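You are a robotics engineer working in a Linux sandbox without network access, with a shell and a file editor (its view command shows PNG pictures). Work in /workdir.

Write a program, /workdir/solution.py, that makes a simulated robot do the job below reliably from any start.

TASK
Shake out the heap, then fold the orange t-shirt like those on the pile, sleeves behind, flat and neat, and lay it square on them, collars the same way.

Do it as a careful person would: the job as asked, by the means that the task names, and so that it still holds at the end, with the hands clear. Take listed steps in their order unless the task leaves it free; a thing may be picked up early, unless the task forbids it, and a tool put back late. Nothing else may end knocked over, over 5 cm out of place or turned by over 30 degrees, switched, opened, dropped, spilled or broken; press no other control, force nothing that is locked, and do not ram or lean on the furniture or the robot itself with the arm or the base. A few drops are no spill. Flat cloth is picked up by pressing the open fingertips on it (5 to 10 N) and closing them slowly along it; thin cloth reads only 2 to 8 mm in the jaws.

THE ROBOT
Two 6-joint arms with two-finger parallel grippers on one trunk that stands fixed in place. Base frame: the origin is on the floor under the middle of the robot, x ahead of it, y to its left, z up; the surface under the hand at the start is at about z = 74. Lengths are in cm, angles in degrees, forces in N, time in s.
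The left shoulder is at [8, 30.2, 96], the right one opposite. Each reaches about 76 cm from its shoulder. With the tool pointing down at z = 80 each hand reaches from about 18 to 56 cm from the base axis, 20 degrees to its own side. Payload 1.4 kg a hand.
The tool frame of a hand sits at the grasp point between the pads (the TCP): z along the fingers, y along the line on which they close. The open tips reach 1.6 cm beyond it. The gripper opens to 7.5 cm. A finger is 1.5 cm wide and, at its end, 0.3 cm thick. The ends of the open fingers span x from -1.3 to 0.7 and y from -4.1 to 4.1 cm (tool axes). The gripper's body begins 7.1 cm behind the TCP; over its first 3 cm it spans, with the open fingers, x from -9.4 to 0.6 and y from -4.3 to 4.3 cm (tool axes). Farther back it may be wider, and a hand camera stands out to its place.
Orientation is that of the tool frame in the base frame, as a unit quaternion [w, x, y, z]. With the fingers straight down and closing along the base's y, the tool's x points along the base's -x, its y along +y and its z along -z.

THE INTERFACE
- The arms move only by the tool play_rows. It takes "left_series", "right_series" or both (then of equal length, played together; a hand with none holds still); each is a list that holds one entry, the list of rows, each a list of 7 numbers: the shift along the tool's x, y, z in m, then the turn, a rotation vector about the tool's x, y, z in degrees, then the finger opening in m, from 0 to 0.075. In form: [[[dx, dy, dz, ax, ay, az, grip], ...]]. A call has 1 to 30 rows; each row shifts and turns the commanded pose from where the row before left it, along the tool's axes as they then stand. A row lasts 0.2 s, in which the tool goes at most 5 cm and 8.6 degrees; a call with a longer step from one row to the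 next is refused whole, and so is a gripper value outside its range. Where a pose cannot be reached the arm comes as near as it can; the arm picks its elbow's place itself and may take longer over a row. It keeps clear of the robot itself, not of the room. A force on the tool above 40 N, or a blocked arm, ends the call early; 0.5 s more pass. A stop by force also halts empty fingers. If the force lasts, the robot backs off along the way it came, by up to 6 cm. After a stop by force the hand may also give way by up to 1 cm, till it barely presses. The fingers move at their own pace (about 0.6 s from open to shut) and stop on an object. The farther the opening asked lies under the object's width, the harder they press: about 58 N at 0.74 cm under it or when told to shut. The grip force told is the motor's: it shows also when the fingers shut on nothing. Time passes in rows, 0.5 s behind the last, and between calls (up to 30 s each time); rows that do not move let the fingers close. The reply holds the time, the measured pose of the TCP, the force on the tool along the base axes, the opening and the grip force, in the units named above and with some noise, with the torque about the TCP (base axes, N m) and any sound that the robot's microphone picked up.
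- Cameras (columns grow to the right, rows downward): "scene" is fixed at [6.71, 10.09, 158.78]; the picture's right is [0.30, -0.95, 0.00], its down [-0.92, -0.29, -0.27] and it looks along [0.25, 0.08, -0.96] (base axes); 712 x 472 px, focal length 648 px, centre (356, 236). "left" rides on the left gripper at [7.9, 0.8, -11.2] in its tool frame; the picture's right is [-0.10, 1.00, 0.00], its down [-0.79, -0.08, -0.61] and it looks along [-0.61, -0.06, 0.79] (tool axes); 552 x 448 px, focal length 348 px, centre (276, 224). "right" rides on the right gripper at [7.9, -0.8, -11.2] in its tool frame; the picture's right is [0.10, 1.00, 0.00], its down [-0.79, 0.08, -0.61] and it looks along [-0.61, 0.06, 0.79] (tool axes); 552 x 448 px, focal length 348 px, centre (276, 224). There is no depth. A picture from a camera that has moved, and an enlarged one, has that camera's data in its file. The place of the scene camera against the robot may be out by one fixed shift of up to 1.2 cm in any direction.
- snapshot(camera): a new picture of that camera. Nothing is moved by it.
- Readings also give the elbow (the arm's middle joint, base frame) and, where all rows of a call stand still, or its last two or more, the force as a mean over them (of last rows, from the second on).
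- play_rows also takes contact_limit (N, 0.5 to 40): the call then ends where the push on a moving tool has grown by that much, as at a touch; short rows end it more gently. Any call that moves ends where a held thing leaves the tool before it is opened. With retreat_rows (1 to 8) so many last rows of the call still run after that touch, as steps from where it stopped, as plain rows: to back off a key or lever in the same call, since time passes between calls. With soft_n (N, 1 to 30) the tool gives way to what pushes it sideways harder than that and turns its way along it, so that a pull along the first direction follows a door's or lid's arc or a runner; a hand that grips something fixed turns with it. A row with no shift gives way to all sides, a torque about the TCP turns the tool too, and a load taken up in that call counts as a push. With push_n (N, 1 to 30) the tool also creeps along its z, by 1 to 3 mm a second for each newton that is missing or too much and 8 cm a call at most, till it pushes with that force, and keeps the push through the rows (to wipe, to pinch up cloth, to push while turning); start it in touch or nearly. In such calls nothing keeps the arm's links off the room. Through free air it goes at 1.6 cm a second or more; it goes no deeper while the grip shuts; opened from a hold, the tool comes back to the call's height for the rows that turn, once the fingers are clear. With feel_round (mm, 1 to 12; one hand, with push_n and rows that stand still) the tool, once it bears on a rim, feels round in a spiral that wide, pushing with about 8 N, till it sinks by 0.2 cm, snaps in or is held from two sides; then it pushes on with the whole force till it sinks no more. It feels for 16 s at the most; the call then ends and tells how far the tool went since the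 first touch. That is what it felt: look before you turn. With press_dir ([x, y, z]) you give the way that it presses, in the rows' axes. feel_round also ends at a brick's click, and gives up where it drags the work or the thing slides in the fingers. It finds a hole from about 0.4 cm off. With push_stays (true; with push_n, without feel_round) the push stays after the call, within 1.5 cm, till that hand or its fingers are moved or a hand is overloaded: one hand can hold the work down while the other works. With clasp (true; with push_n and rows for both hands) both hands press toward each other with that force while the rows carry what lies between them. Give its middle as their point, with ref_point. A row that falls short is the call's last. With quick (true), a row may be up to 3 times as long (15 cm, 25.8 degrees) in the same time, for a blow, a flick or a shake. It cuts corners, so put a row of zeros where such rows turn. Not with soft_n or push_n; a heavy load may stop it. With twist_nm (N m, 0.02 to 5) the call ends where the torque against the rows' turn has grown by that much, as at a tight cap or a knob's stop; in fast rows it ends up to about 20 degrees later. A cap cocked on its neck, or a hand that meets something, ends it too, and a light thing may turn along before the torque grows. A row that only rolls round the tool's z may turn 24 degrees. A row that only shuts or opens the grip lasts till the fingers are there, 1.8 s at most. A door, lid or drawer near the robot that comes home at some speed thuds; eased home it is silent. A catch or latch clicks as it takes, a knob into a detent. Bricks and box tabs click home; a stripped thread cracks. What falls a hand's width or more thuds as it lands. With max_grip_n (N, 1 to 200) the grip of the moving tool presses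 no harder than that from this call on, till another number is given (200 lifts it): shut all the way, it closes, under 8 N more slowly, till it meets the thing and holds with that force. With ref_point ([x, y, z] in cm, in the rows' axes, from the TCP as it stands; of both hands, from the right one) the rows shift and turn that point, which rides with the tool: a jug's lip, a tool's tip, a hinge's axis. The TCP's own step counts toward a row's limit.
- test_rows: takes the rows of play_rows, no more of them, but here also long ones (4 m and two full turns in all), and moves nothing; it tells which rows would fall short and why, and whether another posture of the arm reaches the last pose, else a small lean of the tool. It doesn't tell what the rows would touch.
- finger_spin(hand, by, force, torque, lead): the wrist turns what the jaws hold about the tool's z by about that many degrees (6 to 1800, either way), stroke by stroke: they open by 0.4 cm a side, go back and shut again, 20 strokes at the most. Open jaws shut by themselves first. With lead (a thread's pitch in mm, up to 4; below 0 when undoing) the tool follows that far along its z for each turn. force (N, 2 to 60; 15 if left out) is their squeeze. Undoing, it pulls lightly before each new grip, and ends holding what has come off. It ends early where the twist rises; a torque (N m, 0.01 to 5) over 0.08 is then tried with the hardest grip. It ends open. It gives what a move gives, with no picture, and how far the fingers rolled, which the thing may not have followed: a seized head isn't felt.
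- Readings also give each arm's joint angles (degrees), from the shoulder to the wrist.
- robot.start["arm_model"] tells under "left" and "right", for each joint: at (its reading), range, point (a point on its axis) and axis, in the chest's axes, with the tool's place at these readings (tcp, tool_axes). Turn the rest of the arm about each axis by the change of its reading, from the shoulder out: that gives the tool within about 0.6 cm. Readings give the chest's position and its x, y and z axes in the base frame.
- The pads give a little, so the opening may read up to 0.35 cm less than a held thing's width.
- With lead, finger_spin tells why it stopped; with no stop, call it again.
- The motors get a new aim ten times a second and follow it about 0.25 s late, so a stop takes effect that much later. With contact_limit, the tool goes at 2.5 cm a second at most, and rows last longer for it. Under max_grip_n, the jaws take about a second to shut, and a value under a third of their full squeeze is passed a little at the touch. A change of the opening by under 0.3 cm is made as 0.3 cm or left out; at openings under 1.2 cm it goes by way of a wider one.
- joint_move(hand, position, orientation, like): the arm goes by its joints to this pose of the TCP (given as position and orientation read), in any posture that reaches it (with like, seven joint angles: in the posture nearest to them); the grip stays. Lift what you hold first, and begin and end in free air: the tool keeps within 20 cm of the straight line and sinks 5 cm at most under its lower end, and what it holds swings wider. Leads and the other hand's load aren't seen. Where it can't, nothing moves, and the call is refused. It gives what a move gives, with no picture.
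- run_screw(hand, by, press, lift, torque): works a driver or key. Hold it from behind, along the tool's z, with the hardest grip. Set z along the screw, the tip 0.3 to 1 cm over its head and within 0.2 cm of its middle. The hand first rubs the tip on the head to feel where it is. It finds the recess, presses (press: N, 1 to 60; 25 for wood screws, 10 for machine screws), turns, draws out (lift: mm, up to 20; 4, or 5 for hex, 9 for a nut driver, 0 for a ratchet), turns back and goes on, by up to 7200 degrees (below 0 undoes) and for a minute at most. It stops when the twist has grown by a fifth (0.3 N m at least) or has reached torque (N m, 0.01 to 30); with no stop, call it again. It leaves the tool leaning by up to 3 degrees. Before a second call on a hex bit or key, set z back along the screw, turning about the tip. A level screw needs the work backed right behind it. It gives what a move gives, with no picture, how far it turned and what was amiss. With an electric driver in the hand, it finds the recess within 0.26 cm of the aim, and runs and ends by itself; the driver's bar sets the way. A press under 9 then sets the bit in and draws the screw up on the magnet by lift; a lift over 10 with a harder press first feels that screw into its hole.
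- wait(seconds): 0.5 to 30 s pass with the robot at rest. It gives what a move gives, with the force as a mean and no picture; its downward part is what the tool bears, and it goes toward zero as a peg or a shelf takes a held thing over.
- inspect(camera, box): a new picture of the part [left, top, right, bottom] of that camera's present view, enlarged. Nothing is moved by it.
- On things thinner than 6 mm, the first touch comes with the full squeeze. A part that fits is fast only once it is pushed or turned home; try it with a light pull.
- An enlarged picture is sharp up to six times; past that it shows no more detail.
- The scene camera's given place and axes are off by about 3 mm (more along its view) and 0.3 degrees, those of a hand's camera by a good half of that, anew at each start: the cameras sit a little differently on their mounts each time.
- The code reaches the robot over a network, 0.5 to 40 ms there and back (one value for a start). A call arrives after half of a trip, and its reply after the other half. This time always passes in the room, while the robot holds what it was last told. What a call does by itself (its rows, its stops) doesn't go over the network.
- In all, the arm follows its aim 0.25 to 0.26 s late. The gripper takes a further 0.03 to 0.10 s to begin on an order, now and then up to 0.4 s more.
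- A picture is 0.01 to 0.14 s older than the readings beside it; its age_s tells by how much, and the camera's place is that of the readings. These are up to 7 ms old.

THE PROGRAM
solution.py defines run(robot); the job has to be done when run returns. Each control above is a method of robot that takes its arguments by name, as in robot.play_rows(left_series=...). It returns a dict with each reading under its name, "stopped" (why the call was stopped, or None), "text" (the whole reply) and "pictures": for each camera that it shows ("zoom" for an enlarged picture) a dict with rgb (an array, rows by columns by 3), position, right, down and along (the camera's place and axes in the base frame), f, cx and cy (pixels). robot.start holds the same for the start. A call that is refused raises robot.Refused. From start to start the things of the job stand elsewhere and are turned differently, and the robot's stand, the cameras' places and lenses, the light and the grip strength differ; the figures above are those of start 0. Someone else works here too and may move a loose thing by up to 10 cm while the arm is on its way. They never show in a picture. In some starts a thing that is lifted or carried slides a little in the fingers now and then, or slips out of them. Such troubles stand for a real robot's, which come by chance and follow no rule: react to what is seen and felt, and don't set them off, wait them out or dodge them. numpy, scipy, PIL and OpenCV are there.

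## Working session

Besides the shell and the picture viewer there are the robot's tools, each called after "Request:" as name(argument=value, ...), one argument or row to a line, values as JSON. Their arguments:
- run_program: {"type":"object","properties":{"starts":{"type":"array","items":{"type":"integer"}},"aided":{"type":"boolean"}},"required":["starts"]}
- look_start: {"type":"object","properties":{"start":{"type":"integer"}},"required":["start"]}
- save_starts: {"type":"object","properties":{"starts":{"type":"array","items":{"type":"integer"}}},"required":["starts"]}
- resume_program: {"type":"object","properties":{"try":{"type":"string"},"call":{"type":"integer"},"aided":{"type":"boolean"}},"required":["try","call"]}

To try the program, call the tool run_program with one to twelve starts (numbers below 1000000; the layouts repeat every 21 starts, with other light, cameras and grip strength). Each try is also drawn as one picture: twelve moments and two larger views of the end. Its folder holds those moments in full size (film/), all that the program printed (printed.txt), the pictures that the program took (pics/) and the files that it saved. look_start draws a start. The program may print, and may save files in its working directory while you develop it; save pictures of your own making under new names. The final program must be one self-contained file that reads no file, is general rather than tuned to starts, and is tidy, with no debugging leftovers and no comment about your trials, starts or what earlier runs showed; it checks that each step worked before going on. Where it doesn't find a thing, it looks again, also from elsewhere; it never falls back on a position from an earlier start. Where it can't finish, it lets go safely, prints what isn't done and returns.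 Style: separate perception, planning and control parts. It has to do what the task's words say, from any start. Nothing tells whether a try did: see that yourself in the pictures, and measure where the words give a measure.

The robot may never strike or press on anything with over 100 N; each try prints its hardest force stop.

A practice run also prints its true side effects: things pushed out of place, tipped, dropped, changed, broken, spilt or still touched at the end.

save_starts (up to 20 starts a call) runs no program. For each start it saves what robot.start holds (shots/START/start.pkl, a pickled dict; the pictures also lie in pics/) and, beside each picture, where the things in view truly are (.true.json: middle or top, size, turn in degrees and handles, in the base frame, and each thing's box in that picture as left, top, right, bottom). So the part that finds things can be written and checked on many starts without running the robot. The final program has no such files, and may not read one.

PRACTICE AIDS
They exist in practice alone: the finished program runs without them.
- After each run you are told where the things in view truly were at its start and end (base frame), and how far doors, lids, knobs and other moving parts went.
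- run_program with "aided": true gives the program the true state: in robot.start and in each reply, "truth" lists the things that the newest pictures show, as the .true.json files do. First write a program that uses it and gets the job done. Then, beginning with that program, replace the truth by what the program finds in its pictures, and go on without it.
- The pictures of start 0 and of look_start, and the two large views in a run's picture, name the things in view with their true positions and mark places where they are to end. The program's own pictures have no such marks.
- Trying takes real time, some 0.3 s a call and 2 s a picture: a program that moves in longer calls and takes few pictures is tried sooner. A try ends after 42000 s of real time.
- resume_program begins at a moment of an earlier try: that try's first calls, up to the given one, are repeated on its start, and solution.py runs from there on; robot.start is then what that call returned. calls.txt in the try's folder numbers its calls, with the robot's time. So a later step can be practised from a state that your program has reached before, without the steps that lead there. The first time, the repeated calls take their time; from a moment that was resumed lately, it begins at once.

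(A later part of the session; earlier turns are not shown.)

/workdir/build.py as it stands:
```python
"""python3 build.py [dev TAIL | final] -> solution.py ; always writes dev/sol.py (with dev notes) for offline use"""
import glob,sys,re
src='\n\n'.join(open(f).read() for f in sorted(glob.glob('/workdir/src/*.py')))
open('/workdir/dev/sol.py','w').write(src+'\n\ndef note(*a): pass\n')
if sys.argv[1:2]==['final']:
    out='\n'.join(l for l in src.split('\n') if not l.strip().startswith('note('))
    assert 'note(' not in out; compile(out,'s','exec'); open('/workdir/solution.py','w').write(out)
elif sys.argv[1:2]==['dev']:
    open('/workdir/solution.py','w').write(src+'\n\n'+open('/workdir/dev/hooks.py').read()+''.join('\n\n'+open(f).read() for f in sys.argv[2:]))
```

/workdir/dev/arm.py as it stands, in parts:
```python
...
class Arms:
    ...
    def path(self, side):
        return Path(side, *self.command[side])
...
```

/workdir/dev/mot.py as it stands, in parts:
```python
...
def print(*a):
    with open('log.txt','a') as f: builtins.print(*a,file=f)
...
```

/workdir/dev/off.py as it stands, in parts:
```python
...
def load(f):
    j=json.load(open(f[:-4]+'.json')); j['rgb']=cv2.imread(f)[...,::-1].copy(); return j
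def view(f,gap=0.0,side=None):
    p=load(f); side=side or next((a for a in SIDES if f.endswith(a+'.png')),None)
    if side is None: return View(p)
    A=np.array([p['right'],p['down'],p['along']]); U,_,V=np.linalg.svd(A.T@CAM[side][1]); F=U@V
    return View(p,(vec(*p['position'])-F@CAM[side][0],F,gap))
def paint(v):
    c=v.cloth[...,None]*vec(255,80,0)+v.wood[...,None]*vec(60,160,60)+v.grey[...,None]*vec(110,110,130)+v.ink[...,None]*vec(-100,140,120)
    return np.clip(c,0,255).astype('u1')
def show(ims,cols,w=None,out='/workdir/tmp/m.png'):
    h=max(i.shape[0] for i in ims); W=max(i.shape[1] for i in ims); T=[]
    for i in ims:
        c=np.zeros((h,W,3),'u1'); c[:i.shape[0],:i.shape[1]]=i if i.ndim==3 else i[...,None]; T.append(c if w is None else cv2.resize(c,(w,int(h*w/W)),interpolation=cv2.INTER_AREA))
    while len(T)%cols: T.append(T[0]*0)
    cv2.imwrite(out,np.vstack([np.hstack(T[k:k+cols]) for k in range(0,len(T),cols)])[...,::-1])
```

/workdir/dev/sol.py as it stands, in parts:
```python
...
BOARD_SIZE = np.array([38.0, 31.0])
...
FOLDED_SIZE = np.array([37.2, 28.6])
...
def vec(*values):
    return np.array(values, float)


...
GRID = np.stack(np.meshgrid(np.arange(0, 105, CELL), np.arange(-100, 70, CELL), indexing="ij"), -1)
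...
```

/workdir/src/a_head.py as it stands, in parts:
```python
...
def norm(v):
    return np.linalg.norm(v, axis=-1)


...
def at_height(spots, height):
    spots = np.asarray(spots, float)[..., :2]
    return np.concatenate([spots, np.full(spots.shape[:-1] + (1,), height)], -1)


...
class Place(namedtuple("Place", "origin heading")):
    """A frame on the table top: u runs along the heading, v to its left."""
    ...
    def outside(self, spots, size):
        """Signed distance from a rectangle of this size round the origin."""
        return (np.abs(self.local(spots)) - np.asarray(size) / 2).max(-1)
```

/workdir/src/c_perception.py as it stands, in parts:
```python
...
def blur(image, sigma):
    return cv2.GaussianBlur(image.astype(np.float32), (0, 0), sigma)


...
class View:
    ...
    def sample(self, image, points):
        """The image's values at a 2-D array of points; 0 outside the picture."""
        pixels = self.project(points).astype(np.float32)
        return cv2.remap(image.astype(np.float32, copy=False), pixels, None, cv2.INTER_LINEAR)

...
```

```bash
cd /workdir && cat dev/arm.py
```

```text
import time, pickle, builtins, os
import numpy as np
from scipy.spatial.transform import Rotation
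np.set_printoptions(suppress=True)
def log(*a):
    with open('log.txt','a') as f: builtins.print(*a,file=f)

# ---------------------------------------------------------------- geometry
LEFT, RIGHT = "left", "right"
SIDES = (LEFT, RIGHT)
SIGN = {LEFT: 1.0, RIGHT: -1.0}
TABLE = 74.0
OPEN = 0.075
TIP = 1.6
UP = np.array([0.0, 0.0, 1.0])
JOINT_RANGE = np.array([[-148, 173], [-88, 118], [2, 175], [-88, 88], [2, 178], [-118, 118]], float)
UPPER_ARM, FOREARM, WRIST_LINK = 26.4, np.hypot(24.5, 6.0), 7.4
FOREARM_BEND = np.degrees(np.arctan2(6.0, 24.5))
WRIST_TO_TCP = np.array([4.4, 0.0, 16.63])
LEVEL_TOOL = np.array([[0, 0, 1], [0, 1, 0], [-1, 0, 0]], float)
HAND_HULL = np.array([[7.9, 0, -11.2, 3.2], [0, 3.8, 1, 1], [0, -3.8, 1, 1], [-1, 3.8, -7, 1.8], [-1, -3.8, -7, 1.8],
                      [-8, 3.5, -8, 1.8], [-8, -3.5, -8, 1.8], [-4.4, 0, -14, 3.8]])

def vec(*values):
    return np.array(values, float)

def wrap(angle):
    return (angle + 180) % 360 - 180

def unit(v):
    return v / np.maximum(np.linalg.norm(v, axis=-1, keepdims=True), 1e-9)

def bearing(v):
    return np.degrees(np.arctan2(v[..., 1], v[..., 0]))

def towards(angle):
    return vec(np.cos(np.radians(angle)), np.sin(np.radians(angle)))

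def turn(axis, angle):
    a = np.radians(np.asarray(angle, float))
    i, j = (axis + 1) % 3, (axis + 2) % 3
    m = np.zeros(a.shape + (3, 3))
    m[..., axis, axis] = 1
    m[..., i, i] = m[..., j, j] = np.cos(a)
    m[..., j, i], m[..., i, j] = np.sin(a), -np.sin(a)
    return m

def angle_between(a, b):
    return np.degrees(np.arccos(np.clip(((a * b).sum((-1, -2)) - 1) / 2, -1, 1)))

def tool_frame(yaw, pitch, roll=0.0):
    return turn(2, yaw) @ turn(1, pitch) @ LEVEL_TOOL @ turn(2, roll)

def shoulder(side):
    return vec(6.0, 30.0 * SIGN[side], 96.0)

def radial_frame(side, point, pitch, roll=0.0):
    return tool_frame(bearing(np.asarray(point)[..., :2] - shoulder(side)[:2]), pitch, roll)

def arm_chain(side, q):
    s = -SIGN[side]
    yaw = turn(2, s * q[..., 0])
    root = shoulder(side) + yaw @ vec(2, 0, 0)
    elbow = root + yaw @ turn(1, q[..., 1]) @ vec(0, 0, UPPER_ARM)
    wrist = elbow + yaw @ turn(1, q[..., 1] + q[..., 2] - 90) @ vec(24.5, 0, 6)
    link = yaw @ turn(1, q[..., 1] + q[..., 2] + q[..., 3] - 90)
    hand = wrist + link @ vec(WRIST_LINK, 0, 0)
    frame = link @ turn(2, -s * (q[..., 4] - 90)) @ turn(0, s * q[..., 5]) @ LEVEL_TOOL
    return np.stack([root, elbow, wrist, hand, hand + frame @ WRIST_TO_TCP], -2), frame

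def solve_arm(side, point, frame):
    s = -SIGN[side]
    hand = point - frame @ WRIST_TO_TCP - shoulder(side)
    yaw = bearing(hand)
    m = turn(2, -yaw) @ frame @ LEVEL_TOOL.T
    pitch = np.degrees(np.arctan2(-m[..., 2, 0], m[..., 0, 0]))
    swing = np.degrees(np.arcsin(np.clip(m[..., 1, 0], -1, 1)))
    m = turn(2, -swing) @ turn(1, -pitch) @ m
    roll = np.degrees(np.arctan2(m[..., 2, 1], m[..., 1, 1]))
    out = np.hypot(hand[..., 0], hand[..., 1]) - 2 - WRIST_LINK * np.cos(np.radians(pitch))
    high = hand[..., 2] + WRIST_LINK * np.sin(np.radians(pitch))
    span = np.maximum(np.hypot(out, high), 1e-6)
    lift = np.degrees(np.arccos(np.clip((UPPER_ARM ** 2 + span ** 2 - FOREARM ** 2) / (2 * UPPER_ARM * span), -1, 1)))
    inner = np.degrees(np.arccos(np.clip((UPPER_ARM ** 2 + FOREARM ** 2 - span ** 2) / (2 * UPPER_ARM * FOREARM), -1, 1)))
    q2, q3 = np.degrees(np.arctan2(out, high)) - lift, 180 - inner + FOREARM_BEND
    q = np.stack([s * yaw, q2, q3, wrap(pitch - (q2 + q3 - 90)), 90 - s * swing, s * roll], -1)
    return q, UPPER_ARM + FOREARM - span

def margins(side, point, frame):
    q, slack = solve_arm(side, point, frame)
    hull = point[..., None, :] + HAND_HULL[:, :3] @ np.swapaxes(frame, -1, -2)
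    radius = HAND_HULL[:, 3]
    beyond = np.abs(hull - vec(0, 0, 80.5)) - vec(16.5, 45, 2.5)
    plate = np.linalg.norm(np.maximum(beyond, 0), axis=-1) + np.minimum(beyond.max(-1), 0) - radius
    off = hull - shoulder(side)
    off[..., 2] = np.maximum(off[..., 2] - 2, 0)
    post = np.linalg.norm(off, axis=-1) - radius - 6.5
    chain, _ = arm_chain(side, q)
    root, bone = chain[..., :1, :], chain[..., 1:2, :] - chain[..., :1, :]
    along = np.clip(((hull - root) * bone).sum(-1, keepdims=True) / UPPER_ARM ** 2, 0, 1)
    upper = np.linalg.norm(hull - root - along * bone, axis=-1) - radius - 4.5
    table = (hull[..., 2] - radius - TABLE)[..., [0, 3, 4, 5, 6, 7]] + vec(0.8, 0, 0, 0, 0, 0)
    gaps = np.stack([slack - 0.7, plate.min(-1) - 0.5, post.min(-1) - 0.5, upper.min(-1) - 0.5, table.min(-1) - 0.3], -1)
    return np.concatenate([np.minimum(q - JOINT_RANGE[:, 0], JOINT_RANGE[:, 1] - q) - 4, 3 * gaps], -1)

def reachable(side, point, frame):
    return margins(side, point, frame).min(-1) > -0.5

def fit_frames(side, points, frames):
    nudges = np.stack([turn(axis, 1.0) for axis in range(3)])
    for _ in range(30):
        now = margins(side, points, frames)
        short = np.maximum(-now, 0)
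        if short.max() < 0.2:
            break
        slope = margins(side, points[:, None], nudges @ frames[:, None]) - now[:, None]
        slope = np.clip(slope, -4, 4) * (short > 0)[:, None]
        step = np.linalg.solve(slope @ np.swapaxes(slope, 1, 2) + 0.01 * np.eye(3), slope @ short[..., None])[..., 0]
        step *= np.minimum(1, 8 / np.maximum(np.linalg.norm(step, axis=1, keepdims=True), 1e-9))
        frames = Rotation.from_rotvec(step, degrees=True).as_matrix() @ frames
    return frames

def fit_frame(side, point, frame):
    return fit_frames(side, np.asarray(point, float)[None], frame[None])[0]

def pinch_frame(side, spot, closing, slack=90, height=TABLE):
    heading = bearing(np.asarray(spot)[:2] - shoulder(side)[:2])
    twist, flip, pitch = (g.ravel() for g in np.meshgrid(np.arange(-slack, slack + 1, 5), (90, -90), np.arange(45, 116, 5)))
    yaw = closing + twist + flip
    frames = tool_frame(yaw, pitch)
    points = vec(spot[0], spot[1], height) - frames[:, :, 2] * TIP
    good = reachable(side, points - UP, frames) & reachable(side, points + 5 * UP, frames)
    cost = np.abs(twist) + 0.6 * np.abs(pitch - 90) + 0.1 * np.abs(wrap(yaw - heading)) + 1e6 * ~good
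    return frames[cost.argmin()] if good.any() else None

# ---------------------------------------------------------------- control
class Path:
    STEPS = 24
    def __init__(self, side, point, frame, grip):
        self.side = side
        self.points, self.frames, self.grips, self.dwell = point[None], frame[None], vec(grip), vec(0)
    def _extend(self, points, frames, grip, dwell=0.0, fit=True):
        grips = np.full(self.STEPS, self.grips[-1] if grip is None else grip)
        self.points = np.concatenate([self.points, points])
        self.frames = np.concatenate([self.frames, fit_frames(self.side, points, frames) if fit else frames])
        self.grips = np.concatenate([self.grips, grips])
        self.dwell = np.concatenate([self.dwell, np.full(self.STEPS, dwell / self.STEPS)])
        return self
    @property
    def end(self): return self.points[-1]
    def line(self, point, frame=None, grip=None, rows=0):
        point = np.asarray(point, float)
        part = np.linspace(0, 1, self.STEPS + 1)[1:, None]
        start = self.frames[-1]
        frame = fit_frame(self.side, point, start if frame is None else frame)
        spin = Rotation.from_matrix(start.T @ frame).as_rotvec()
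        return self._extend(self.end + part * (point - self.end), start @ Rotation.from_rotvec(part * spin).as_matrix(), grip, rows)
    def swing(self, point, frame, grip=None):
        point = np.asarray(point, float)
        part = np.linspace(0, 1, self.STEPS + 1)[1:, None]
        first, _ = solve_arm(self.side, self.end, self.frames[-1])
        last, _ = solve_arm(self.side, point, fit_frame(self.side, point, frame))
        chain, frames = arm_chain(self.side, first + part * (last - first))
        return self._extend(chain[:, -1] + (1 - part) * (self.end - arm_chain(self.side, first)[0][-1]), frames, grip)
    def shift(self, step, rows=0, grip=None):
        part = np.linspace(0, 1, self.STEPS + 1)[1:, None]
        return self._extend(self.end + part * step, np.repeat(self.frames[-1:], self.STEPS, 0), grip, rows, False)
    def stay(self, rows, grip=None):
        return self.shift((0 if grip is None else 0.15) * rows * UP, rows, grip)

class Arms:
    def __init__(self, robot):
        self.robot, self.state = robot, robot.start
        self.command = {side: (*self.pose(side), OPEN) for side in SIDES}
        self.t=time.time(); self.hist={}
    def pose(self, side):
        w, x, y, z = self.state[side + "_orientation"]
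        return np.array(self.state[side + "_position"]), Rotation.from_quat([x, y, z, w]).as_matrix()
    def gap(self, side):
        return self.state[side + "_finger_gap"]
    def path(self, side):
        return Path(side, *self.command[side])
    def follow(self, *paths, speed=4.6, tag='', **options):
        count = max(len(p.points) for p in paths)
        effort = np.zeros(count)
        for p in paths:
            steps = np.maximum(np.linalg.norm(np.diff(p.points, axis=0), axis=1) / speed,
                               angle_between(p.frames[1:], p.frames[:-1]) / (23 if options.get('quick') else 8))
            effort[1:len(p.points)] = np.maximum(effort[1:len(p.points)], np.maximum(steps, p.dwell[1:]))
        clock = np.cumsum(effort + 1e-6)
        rows = max(1, int(np.ceil(clock[-1] - 0.02)))
        at = np.interp(np.linspace(clock[0], clock[-1], rows + 1)[1:], clock, np.arange(count))
        poses = {}
        for p in paths:
            index = np.minimum(at, len(p.points) - 1)
            low = np.minimum(index.astype(int), len(p.points) - 2)
            part = (index - low)[:, None]
            spin = Rotation.from_matrix(np.swapaxes(p.frames[low], 1, 2) @ p.frames[low + 1]).as_rotvec()
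            poses[p.side] = list(zip(p.points[low] + part * (p.points[low + 1] - p.points[low]),
                                     p.frames[low] @ Rotation.from_rotvec(part * spin).as_matrix(),
                                     p.grips[np.round(index).astype(int)]))
        return self.play(poses, tag, **options)
    def play(self, poses, tag='', **options):
        for first in range(0, len(next(iter(poses.values()))), 30):
            series = {}
            for side, steps in poses.items():
                rows = []
                for point, frame, grip in steps[first:first + 30]:
                    before, axes, _ = self.command[side]
                    m=margins(side,point,frame)
                    if m.min()<-3.5 and point[2]>76: log('WARN reach',tag,side,np.round(point,1),m.argmin(),round(m.min(),1))
                    rows.append([*map(float, axes.T @ (point - before) / 100),
                                 *map(float, Rotation.from_matrix(axes.T @ frame).as_rotvec(degrees=True)), round(float(grip), 4)])
                    self.command[side] = (point, frame, grip)
                series[side + "_series"] = [rows]
            cl=min(clearance(*[(poses[a][k] if a in poses else self.command[a])[:2] for a in SIDES]) for k in range(first,first+len(rows)))
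            if cl<2: log('WARN clearance',tag,round(cl,1))
            self.state = self.robot.play_rows(**series, **options); self.note(tag,poses)
            short = self.state["stopped"] or "out of reach" in self.state["text"]
            if short:
                for side in poses:
                    self.command[side] = (*self.pose(side), self.command[side][2])
            self.save()
            if short: return False
        return True
    # dev
    def note(s,tag,sides=SIDES):
        r=s.state; out=f"[{tag}] real {time.time()-s.t:.0f} clock {r['clock']}"
        for a in sides:
            p,R=s.pose(a); out+=f" | {a[0]} {np.round(p,1)} e{np.round(p-s.command[a][0],1)} {angle_between(R,s.command[a][1]):.0f}d F{r[a+'_wrist_force']} gap {s.gap(a)}"
        for l in r['text'].split('\n'):
            if l and not (l.startswith(('left_','right_','chest','clock')) or 'joints allow' in l): out+='\n    ! '+l
        for t in r.get('truth') or []:
            if t['name']=='orange t-shirt': out+=f"\n    T {t['own_corners']} neck {t['neck']} open {t['lies_open']}"
        log(out); s.t=time.time()
    def save(s): s.hist[s.state['clock']]=dict(s.command); pickle.dump(s.hist,open('cmd.pkl','wb'))
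    def restore(s,run):
        h=pickle.load(open(f'/workdir/runs/{run}/cmd.pkl','rb')); k=min(h,key=lambda c:abs(c-s.state['clock'])); log('restore',k,s.state['clock']); s.command=dict(h[k]); s.hist={c:v for c,v in h.items() if c<=k}
    def snap(s,cam): return s.robot.snapshot(camera=cam)['pictures'][cam]

def ticket(n):
    for k in range(n):
        try: os.close(os.open(f'/workdir/tmp/tk/{k}',os.O_CREAT|os.O_EXCL)); return k
        except FileExistsError: pass
    return 0
def shirt(b):
    for cam in ('scene','left','right'):
        for t in b.robot.snapshot(camera=cam).get('truth') or []:
            if t['name']=='orange t-shirt': log('    TT',{k:t[k] for k in ('own_corners','neck','corners','top_z','lies_open')}); return t
VIEW={LEFT:(vec(30,42,110),70),RIGHT:(vec(33,-16,110),68)}
def retreat(b,sides=SIDES,g=0.03,up=8):
    ps=[]
    for a in sides:
        p,pt=VIEW[a]; P=b.path(a).stay(2,g); P.line(P.end+up*UP); ps.append(P.swing(p,radial_frame(a,p,pt),OPEN))
    b.follow(*ps,tag='retreat') or must(b.follow(*[b.path(a).swing(VIEW[a][0],radial_frame(a,*VIEW[a]),OPEN) for a in sides],tag='retreat2'))
def look(b):
    t=shirt(b); b.snap(LEFT); b.snap(RIGHT); return t
def resync(b,sides=SIDES):
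    for a in sides: b.command[a]=(*b.pose(a),b.command[a][2])
def must(ok):
    if not ok: raise SystemExit('move cut short')
def pinch(b,targets,opening=0.04,depth=2.4,height=TABLE):
    tip={a:vec(xy[0],xy[1],height)-R[:,2]*TIP for a,(xy,R) in targets.items()}
    best=None
    for late in ((None,LEFT,RIGHT) if len(targets)>1 else (None,)):
        ps={}
        for a in targets:
            P=b.path(a)
            if late==a: P.stay(0)
            P.swing(tip[a]+9*UP,targets[a][1],opening)
            if late not in (None,a): P.stay(0)
            ps[a]=P.line(tip[a]+2.5*UP,targets[a][1])
        gap=clearance(*[(ps[a].points,ps[a].frames) for a in SIDES]).min() if len(ps)>1 else 9
        if best is None or gap>best[0]: best=(gap,ps)
        if gap>2.5: break
    must(b.follow(*best[1].values(),tag='hover'))
    fix={a:(tip[a]-b.pose(a)[0])*[.7,.7,0] for a in targets}
    deep={a:np.interp(np.linalg.norm((tip[a]-shoulder(a))[:2]),[25,45,55,63],[2,2.7,3.6,5])+.7*max(0,b.pose(a)[0][2]-b.command[a][0][2]) for a in targets}
    if not b.follow(*[b.path(a).shift(fix[a]-1.2*UP,1).shift(-(deep[a]+1.3)*UP,4).stay(1).stay(3,0) for a in targets],tag='pinch'):
        must(b.follow(*[b.path(a).shift(-depth*UP,2,opening).stay(2,0) for a in targets],tag='pinch2'))
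def grab(b,pts,slack=90,**kw):
    tg={a:(p[:2],pinch_frame(a,p[:2],p[2],slack)) for a,p in pts.items()}
    for a,v in tg.items():
        if v[1] is None: log('NO FRAME',a,v[0])
    tg={a:v for a,v in tg.items() if v[1] is not None}
    if tg: pinch(b,tg,**kw)
    return tg
def hang_pitch(z): return np.interp(z,[90,105,120,135,150],[90,70,45,10,-20])
def carry(b,ways,tag,keep=False,stay=0,**kw):
    "ways: side -> list of points; keep: keep the orientation, else turn with the arm"
    ps=[]
    for a,pts in ways.items():
        P=b.path(a); p0,R0,_=b.command[a]
        P.shift(max(0,77-p0[2])*UP); roll=solve_arm(a,p0,R0)[0][5]*-SIGN[a]
        for p in pts:
            p=np.array(p,float); P.line(p,R0 if keep else radial_frame(a,p,hang_pitch(p[2]),roll))
        ps.append(P.stay(stay) if stay else P)
    must(b.follow(*ps,tag=tag,**kw))
def moves(b,ways,frames,tag,stay=0,**kw):
    ps=[]
    for a,pts in ways.items():
        P=b.path(a); P.shift(max(0,77-P.end[2])*UP)
        for p in pts: P.line(p[:3],turn(2,p[3] if len(p)>3 else 0)@frames[a])
        ps.append(P.stay(stay) if stay else P)
    must(b.follow(*ps,tag=tag,**kw))
def span(b): return np.linalg.norm(b.pose(LEFT)[0]-b.pose(RIGHT)[0])
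HAND_BALLS=np.array([[9,0,-12.5,1],[0,5,-.8,1],[0,-5,-.8,1],[-.5,5,-7.6,1],[-.5,-5,-7.6,1],[-9.7,3.9,-6.1,1.1],[-9.7,-3.9,-6.1,1.1],[-4.4,0,-11,2],[-4.4,0,-16,3.4],[3,0,-11,.5]])
def arm_balls(side,point,frame):
    q,_=solve_arm(side,point,frame); ch,_=arm_chain(side,q)
    link=turn(2,-SIGN[side]*q[...,0])@turn(1,q[...,1]+q[...,2]+q[...,3]-90)
    t=np.linspace(0,1,5)[:,None]
    C=[point[...,None,:]+HAND_BALLS[:,:3]@np.swapaxes(frame,-1,-2),(ch[...,2,:]+link@vec(7.9,0,6.7))[...,None,:],
       ch[...,1:2,:]+t*(ch[...,2:3,:]-ch[...,1:2,:]),ch[...,0:1,:]+t[:4]*(ch[...,1:2,:]-ch[...,0:1,:])]
    return np.concatenate(C,-2),np.concatenate([HAND_BALLS[:,3],[3.5,6.2,5,4,3.5,5.1,5,5,5,5]])
def clearance(left,right):
    A,r=arm_balls(LEFT,*left); B,_=arm_balls(RIGHT,*right)
    return (np.linalg.norm(A[...,:,None,:]-B[...,None,:,:],axis=-1)-r[:,None]-r).min((-1,-2))
def leaning(side,point,yaw,ahead=None):
    point=np.asarray(point,float); heading=bearing(point[:2]-shoulder(side)[:2])
    yaw=heading+np.clip(wrap(yaw-heading),-100,100)
    if ahead is not None: heading-=SIGN[side]*max(0,SIGN[side]*wrap(heading-ahead)-10)
    tilt=np.arange(-25,125,2.5)
    frames=turn(2,heading)@turn(1,-tilt)@tool_frame(yaw-heading,90)
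    short=np.maximum(2-margins(side,np.repeat(point[None],len(tilt),0),frames).min(-1),0)
    return frames[(np.abs(tilt)+30*short).argmin()]
def yaw_of(R): return bearing(R[:2,1])-90
def hold(b,ways,tag,stay=0,ahead=0,**kw):
    ps=[]
    for a,pts in ways.items():
        P=b.path(a); P.shift(max(0,77-P.end[2])*UP)
        for p in pts: P.line(p[:3],leaning(a,p[:3],p[3],ahead))
        ps.append(P.stay(stay) if stay else P)
    must(b.follow(*ps,tag=tag,**kw))
def ridge(pts,half,ang,yaws,origin):
    "pts (u,z): u along the ridge normal (heading ang) from origin"
    n=towards(ang); l=vec(-n[1],n[0])
    return {a:[(*(vec(*origin)+u*n+SIGN[a]*half*l),z,yaws[a]+ang) for u,z in pts] for a in SIDES}
import cv2
def quick_mask(pic,z=75,s=4):
    xs=np.arange(10,85,1/s); ys=np.arange(-70,65,1/s); X,Y=np.meshgrid(xs,ys,indexing='ij')
    P=np.stack([X,Y,np.full_like(X,z)],-1)-np.array(pic['position']); d=P@np.array(pic['along'])
    u=pic['cx']+pic['f']*(P@np.array(pic['right']))/d-.5; v=pic['cy']+pic['f']*(P@np.array(pic['down']))/d-.5
    im=cv2.GaussianBlur(pic['rgb'].astype('f4'),(0,0),1)+2
    r=cv2.remap(np.log(im[...,0]/im[...,1]),u.astype('f4'),v.astype('f4'),cv2.INTER_LINEAR)
    m=(r>.41).astype('u1'); return m,X,Y
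def blob(pic,near,z=75):
    m,X,Y=quick_mask(pic,z); m=cv2.morphologyEx(m,cv2.MORPH_OPEN,np.ones((3,3),'u1')); n,lab=cv2.connectedComponents(m)
    d=np.where(m>0,np.hypot(X-near[0],Y-near[1]),1e9); k=lab.ravel()[d.argmin()]
    return np.stack([X[lab==k],Y[lab==k]],1)
def pinch_options(side,spot,closing,slack=90,height=TABLE,yaws=None):
    heading=bearing(np.asarray(spot)[:2]-shoulder(side)[:2])
    yaw,pitch=(g.ravel() for g in np.meshgrid(heading+np.arange(-115,116,10),np.arange(45,121,7.5)))
    twist=np.abs(wrap(2*(yaw-closing-90))/2)
    frames=tool_frame(yaw,pitch); points=vec(spot[0],spot[1],height)-frames[:,:,2]*TIP
    good=reachable(side,points-UP,frames)&reachable(side,points+5*UP,frames)&(twist<=slack+5)
    cost=twist+.6*np.abs(pitch-90)+.1*np.abs(wrap(yaw-heading))
    if yaws is not None: cost+=np.maximum(0,np.abs(wrap(yaw-yaws[0]))-yaws[1])
    k=np.flatnonzero(good); k=k[np.argsort(cost[k])][:90]
    return points[k],frames[k],cost[k]
def pinch_pair(pts,slack=90,yaws={}):
    o={a:pinch_options(a,pts[a][:2],pts[a][2],slack,yaws=yaws.get(a)) for a in SIDES}
    gap=np.min([clearance((o[LEFT][0][:,None]+h*UP,o[LEFT][1][:,None]),(o[RIGHT][0][None]+h*UP,o[RIGHT][1][None])) for h in (0,9)],0)
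    cost=o[LEFT][2][:,None]+o[RIGHT][2][None]+30*np.maximum(0,3.5-gap)
    i,j=np.unravel_index(cost.argmin(),cost.shape); log('pair',gap[i,j].round(1),cost[i,j].round(),[(yaw_of(F).round(),np.degrees(np.arccos(-F[2,2])).round()) for F in (o[LEFT][1][i],o[RIGHT][1][j])])
    return {LEFT:(pts[LEFT][:2],o[LEFT][1][i]),RIGHT:(pts[RIGHT][:2],o[RIGHT][1][j])}
def strokes(b,ways,tag,ahead=0,**kw):
    "one quick row per point"
    must(b.play({a:[(vec(*p[:3]),leaning(a,p[:3],p[3],ahead),b.command[a][2]) for p in pts] for a,pts in ways.items()},tag,quick=True,**kw))
def strokes(b,ways,tag,ahead=0,**kw):
    "one quick row per point"
    poses={}
    for a,pts in ways.items():
        F=b.command[a][1]; poses[a]=[]
        for p in pts:
            spin=Rotation.from_matrix(F.T@leaning(a,p[:3],p[3],ahead)).as_rotvec(degrees=True)
            F=F@Rotation.from_rotvec(spin*min(1,20/max(np.linalg.norm(spin),1e-6)),degrees=True).as_matrix()
            poses[a].append((vec(*p[:3]),F,b.command[a][2]))
    must(b.play(poses,tag,quick=True,**kw))
```

```bash
cd /workdir && ls runs | head -80; ls runs/028_start13/pics runs/029_start13/pics runs/030_start2/pics | grep png; cat dev/e9.py; cat dev/mock.py dev/dry.sh
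```

```text
002_start1
004_start0
005_start0
006_start3
006_start5
006_start9
007_start1
007_start10
007_start13
007_start14
007_start16
007_start2
007_start3
007_start5
007_start6
007_start7
007_start8
007_start9
008_start13
009_start0
009_start14
009_start8
010_start13
011_start13
012_start13
013_start13
014_start13
015_start13
016_start13
017_start13
018_start13
019_start13
019_start2
019_start3
019_start5
019_start6
020_start13
021_start13
022_start13
023_start13
024_start13
025_start13
026_start13
027_start13
028_start13
029_start13
030_start10
030_start11
030_start12
030_start16
030_start18
030_start2
030_start21
030_start26
030_start29
030_start31
030_start4
030_start7
032_scene.png
033_left.png
034_right.png
035_scene.png
039_scene.png
041_scene.png
042_left.png
043_right.png
048_scene.png
049_left.png
050_right.png
036_scene.png
041_scene.png
046_scene.png
047_left.png
048_right.png
049_scene.png
053_left.png
054_right.png
057_scene.png
058_left.png
059_right.png
061_scene.png
065_scene.png
066_left.png
067_right.png
000_left.png
000_right.png
000_scene.png
002_scene.png
003_left.png
004_right.png
005_zoom.png
006_zoom.png
008_left.png
009_right.png
010_scene.png
032_left.png
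033_right.png
import sys; sys.path.insert(0,'/workdir/dev')
from arm import *
import arm
L,R=LEFT,RIGHT
def run(robot):
    try: go(robot)
    except SystemExit as e: log('ABORT',e)
def go(robot):
    b=Arms(robot); b.restore('028_start13')
    arm.VIEW={L:(vec(30,52,105),72),R:(vec(30,-22,105),72)}
    ca=2.7; ax=towards(ca); lat=towards(ca+90); m=vec(23.6,10.2)
    K={a:m+30.7*ax+SIGN[a]*21.7*lat for a in SIDES}
    tg=pinch_pair({a:(*K[a],ca+90) for a in SIDES}); pinch(b,tg,opening=.05)
    Y={a:yaw_of(tg[a][1])-ca for a in SIDES}; mid=(K[L]+K[R])/2; half=22.1; O=vec(36,22); ph=-25
    hold(b,{a:ridge([(0,82),(0,105)],half,ca,Y,mid)[a]+ridge([(8,120)],half,ph,Y,O)[a] for a in SIDES},'liftK',stay=5,speed=4,ahead=ph); log('span',span(b)); shirt(b)
    strokes(b,ridge([(20,120),(32,115),(34,121),(33,112),(32,100),(29,89)],half,ph,Y,O),'flingK',ahead=ph)
    hold(b,ridge([(15,81),(3,78.5),(0,77)],half,ph,Y,O),'layK',speed=3.5,ahead=ph)
    p={a:b.pose(a)[0][:2] for a in SIDES}
    retreat(b); t=look(b)
    lat=unit(p[L]-p[R]); ax=vec(lat[1],-lat[0]); ca=bearing(ax); m=(p[L]+p[R])/2
    pts=blob(b.snap('scene'),m+15*ax); u=(pts-m)@ax; w=(pts-m)@lat; e=w[np.abs(u-5)<1.5]; e=e[np.abs(e)<27]; c=(e.min()+e.max())/2; u0=u[np.abs(w-c+14.3)<1].min()
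    log('c',c,'w',e.max()-e.min(),'u0',u0,'hem',[(np.round((vec(*h[:2])-m)@ax-u0,1),np.round((vec(*h[:2])-m)@lat-c,1)) for h in t['own_corners']+[t['neck']]])
    B=m+(u0+1.8)*ax+(c-14.3)*lat; A=B+27*ax
    tg=pinch_pair({L:(*B,ca+90),R:(*A,ca+90)},yaws={a:(ca,20) for a in SIDES}); pinch(b,tg,opening=.045); b.snap(L); b.snap(R)
    Y={a:yaw_of(tg[a][1])-ca-90 for a in SIDES}; half=13.8; mid=(A+B)/2
    W={a:ridge([(0,82),(4,100)],half,ca+90,Y,mid)[a]+ridge([(0,116)],half,35,Y,(42,8))[a]+ridge([(34,124)],half,0,Y,(0,10))[a] for a in SIDES}
    hold(b,W,'liftJ',stay=5,speed=3,ahead=None); log('span',span(b)); shirt(b); b.snap(L); b.snap(R)
    hold(b,ridge([(38,118),(56,105.5)],half,0,Y,(0,10)),'outJ',speed=2.5); shirt(b)
    hold(b,ridge([(52,103),(27,79.5),(26,77.3)],half,0,Y,(0,10)),'layJ',speed=2.5)
    retreat(b); t=look(b)
import sys, pickle, json, glob, runpy, numpy as np
sys.path.insert(0,'/workdir/dev')
import arm
from arm import *
class Refused(Exception): pass
class Mock:
    Refused=Refused
    def __init__(s,i):
        s.start=pickle.load(open(f'/workdir/shots/{i}/start.pkl','rb'))
        s.truth=json.load(open(f'/workdir/shots/{i}/pics/000_scene.true.json'))['things']; s.start['truth']=s.truth; s.clock=0
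        if os.environ.get('TRUTH'): s.truth[0].update(eval(os.environ['TRUTH']))
        init=arm.Arms.__init__
        def hook(arms,robot): init(arms,robot); s.arms=arms
        arm.Arms.__init__=hook
    def reply(s):
        r=dict(s.start); r['pictures']={}; r['text']=''; r['clock']=round(s.clock,1)
        for a,(p,R,g) in s.arms.command.items():
            q=Rotation.from_matrix(R).as_quat(); r[a+'_position']=list(p); r[a+'_orientation']=[q[3],*q[:3]]; r[a+'_finger_gap']=max(g*100,0.6)
        return r
    def play_rows(s,left_series=None,right_series=None,quick=False,**kw):
        for a,ser in (('left',left_series),('right',right_series)):
            if ser is None: continue
            rows=ser[0]; assert 1<=len(rows)<=30; k=3 if quick else 1
            for i,row in enumerate(rows):
                if np.linalg.norm(row[:3])>.05*k+1e-9 or np.linalg.norm(row[3:6])>8.6*k or not 0<=row[6]<=.075: raise Refused(f'{a} {i} {row}')
        s.clock+=.2*len(rows)+.5
        return s.reply()
    def joint_move(s,**kw): s.clock+=2; return s.reply()
    def wait(s,seconds): s.clock+=seconds; return s.reply()
    def snapshot(s,camera):
        if camera=='scene' and os.environ.get('PIC'):
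            from top import load
            return {'pictures':{camera:load('/workdir/'+os.environ['PIC'])},'truth':s.truth}
        return {'pictures':{camera:s.start['pictures'][camera]},'truth':s.truth}
    def inspect(s,camera,box): return {'pictures':{'zoom':s.start['pictures'][camera]},'truth':s.truth}
if __name__=='__main__':
    runpy.run_path('/workdir/solution.py')['run'](Mock(int(sys.argv[1])))
#!/bin/bash
mkdir -p /workdir/tmp/dry; cd /workdir/tmp/dry; rm -f log.txt; python3 /workdir/dev/mock.py "$@" 2>&1 | tail -8; grep WARN log.txt | head -12; grep clock log.txt | tail -1
```

```bash
cd /workdir && python3 build.py && cat > tmp/t1.py <<'E'
import sys; sys.path.insert(0,'/workdir/dev')
from off import *
fs=[f'runs/030_start{s}/pics/{n}.png' for s,n in [(2,'002_scene'),(26,'002_scene'),(16,'002_scene'),(10,'002_scene'),(2,'009_right'),(26,'003_left'),(16,'008_left'),(7,'009_right'),(21,'004_right'),(18,'003_left')]]+['runs/028_start13/pics/042_left.png','runs/029_start13/pics/054_right.png']
ims=[]
for f in fs:
    t=time.time(); v=view(f,7.5 if '02' in f[5:7] else 0.0); print(f,round(time.time()-t,3))
    ims+=[v.rgb,paint(v)]
show(ims,6,330)
E
python3 tmp/t1.py
```

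```text
runs/030_start2/pics/002_scene.png 0.03
runs/030_start26/pics/002_scene.png 0.031
runs/030_start16/pics/002_scene.png 0.024
runs/030_start10/pics/002_scene.png 0.027
runs/030_start2/pics/009_right.png 0.016
runs/030_start26/pics/003_left.png 0.015
runs/030_start16/pics/008_left.png 0.018
runs/030_start7/pics/009_right.png 0.018
runs/030_start21/pics/004_right.png 0.018
runs/030_start18/pics/003_left.png 0.018
runs/028_start13/pics/042_left.png 0.022
runs/029_start13/pics/054_right.png 0.017
```

View /workdir/tmp/m.png

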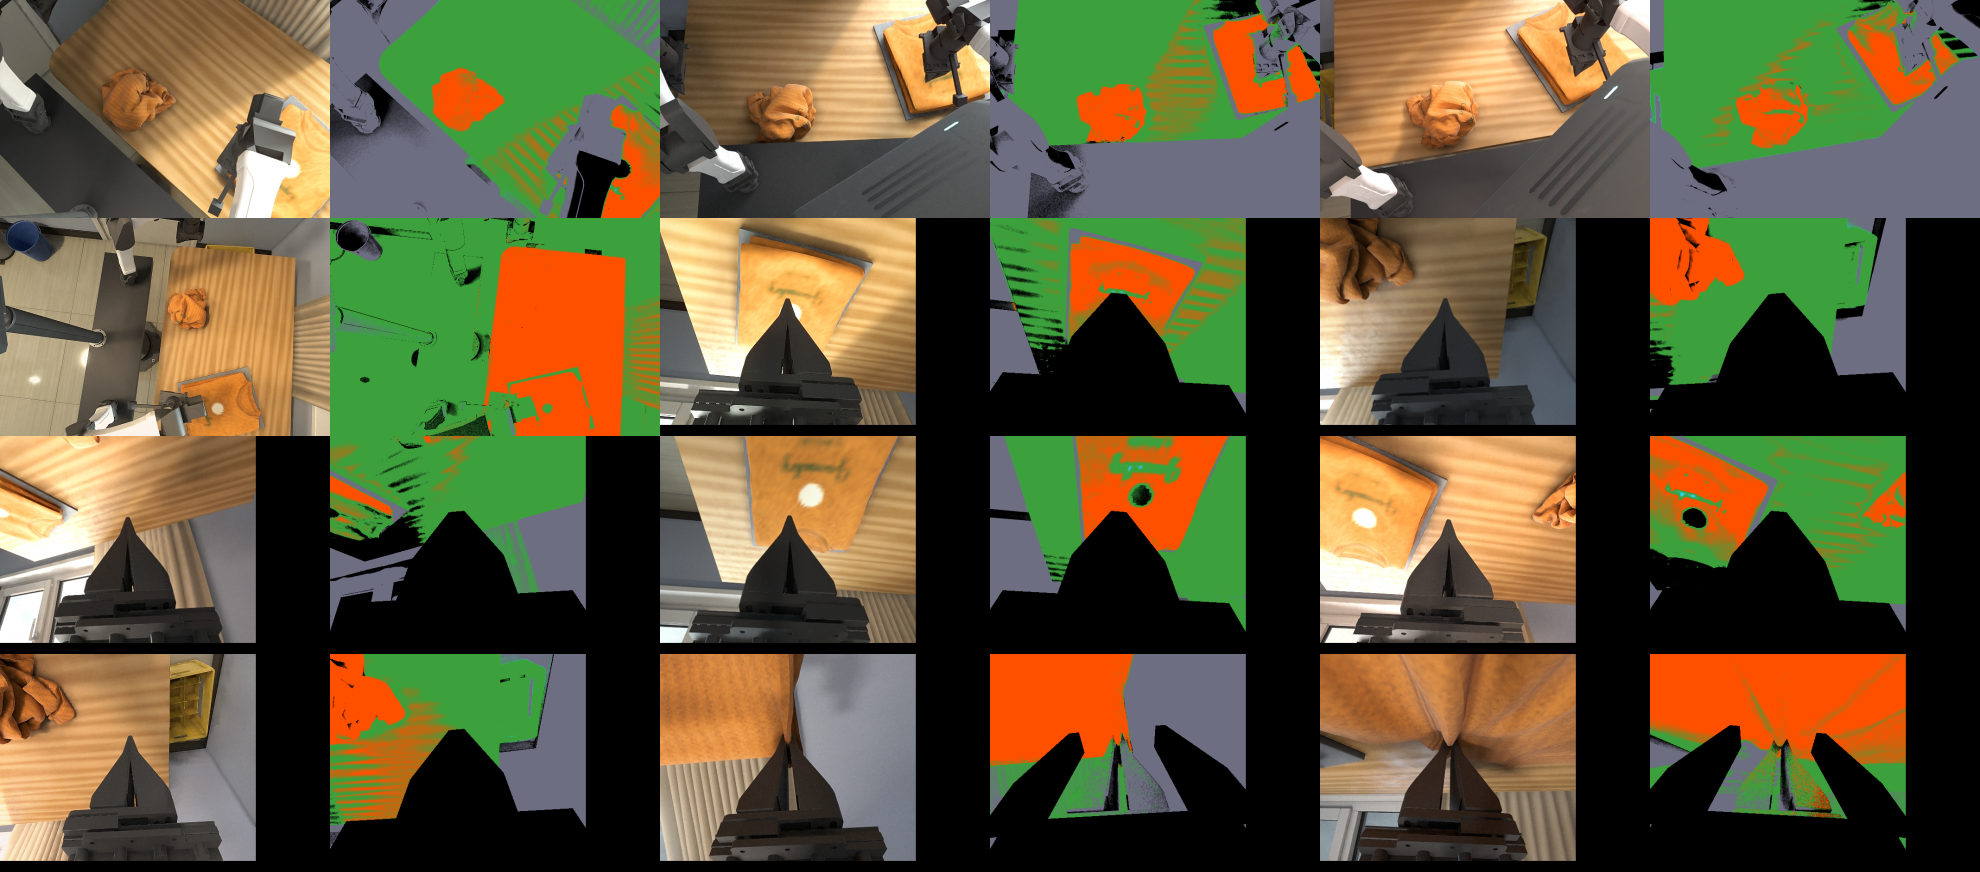

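```bash
cd /workdir && cat > tmp/t2.py <<'E'
import sys; sys.path.insert(0,'/workdir/dev')
from off import *
def truth(s):
    T=json.load(open(f'shots/{s}/pics/000_scene.true.json'))['things']; return T
print(truth(2))
ims=[]
for s,n in [(2,'002_scene'),(26,'002_scene'),(16,'002_scene'),(10,'002_scene'),(2,'009_right'),(21,'004_right'),(18,'003_left'),(4,'009_right')]:
    v=view(f'runs/030_start{s}/pics/{n}.png'); T=truth(s)
    sh=[t for t in T if t['name']=='orange t-shirt'][0]; pl=[t for t in T if 'board' in t['name'] or 'pile' in t['name']][0]
    P=Place(vec(*pl['centre'][:2]),pl['yaw']+90); G=GRID[::2,::2]
    tab=(G[...,0]>28)&(G[...,0]<75)&(G[...,1]>-55)&(G[...,1]<48)&(P.outside(G,BOARD_SIZE)>7)&(norm(G-vec(*sh['centre'][:2]))>22)
    clo=(P.outside(G,FOLDED_SIZE)<-3); hp=norm(G-vec(*sh['centre'][:2]))<6
    im=blur(v.rgb,1.2); A=np.full((300,260,3),255,'u1'); B=A.copy()
    for m,z,col in ((tab,74,(0,150,0)),(clo,79,(255,0,0)),(hp,84,(200,0,200))):
        p=at_height(G[m],z)[None]; ok=v.sample(v.free,p)[0]>.99; c=np.stack([v.sample(im[...,k],p)[0] for k in range(3)],-1)[ok]
        L=np.log(c+14)
        for I,val in ((A,L[:,0]-L[:,1]),(B,L[:,1]-L[:,2])):
            I[np.clip(299-(val+.1)*300,0,299).astype(int),c[:,1].astype(int)]=col
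    for I in (A,B):
        for k in range(0,9,2): I[299-int((k/10+.1)*300),:8]=0
        I[:,-1]=0
    cv2.putText(A,f'{s} {n} R-G',(10,15),0,.5,(0,0,0)); ims+=[A,B]
show(ims,8)
E
python3 tmp/t2.py
```

```text
[{'name': 'orange t-shirt', 'centre': [32.4, 16.4, 78.6], 'corners': [[41.9, 6.2, 75.5], [40.4, 25.9, 74.5], [27.8, 28.1, 75.0], [23.7, 7.8, 80.8]], 'top_z': 88.1, 'own_corners': [[42.2, 12.1, 74.2], [39.0, 14.0, 74.1], [42.0, 20.3, 77.0], [41.9, 18.9, 74.4]], 'lies_open': 0.12, 'neck': [26.6, 18.5, 81.9], 'box': [220, 146, 379, 286]}, {'name': 'folded orange t-shirt', 'centre': [50.0, -36.1, 77.9], 'size': [28.6, 37.2, 2.0], 'yaw': -95.0, 'tilt': 0, 'foot_top_z': [77.0, 78.9], 'box': [490, 225, 712, 451]}, {'name': 'folded orange t-shirt', 'centre': [49.5, -35.5, 76.0], 'size': [28.6, 37.2, 2.0], 'yaw': -98.0, 'tilt': 0, 'foot_top_z': [75.0, 77.0], 'box': [481, 232, 617, 446]}, {'name': 'shirt board', 'centre': [49.9, -35.9, 74.5], 'size': [31.0, 38.0, 1.0], 'yaw': -96.0, 'tilt': 0, 'foot_top_z': [74.0, 75.0], 'box': [463, 205, 712, 454]}]Traceback (most recent call last):
  File "/workdir/tmp/t2.py", line 9, in <module>
    sh=[t for t in T if t['name']=='orange t-shirt'][0]; pl=[t for t in T if 'board' in t['name'] or 'pile' in t['name']][0]
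                                                            ~~~~~~~~~~~~~~~~~~~~~~~~~~~~~~~~~~~~~~~~~~~~~~~~~~~~~~~~~~~~~^^^
IndexError: list index out of range
```

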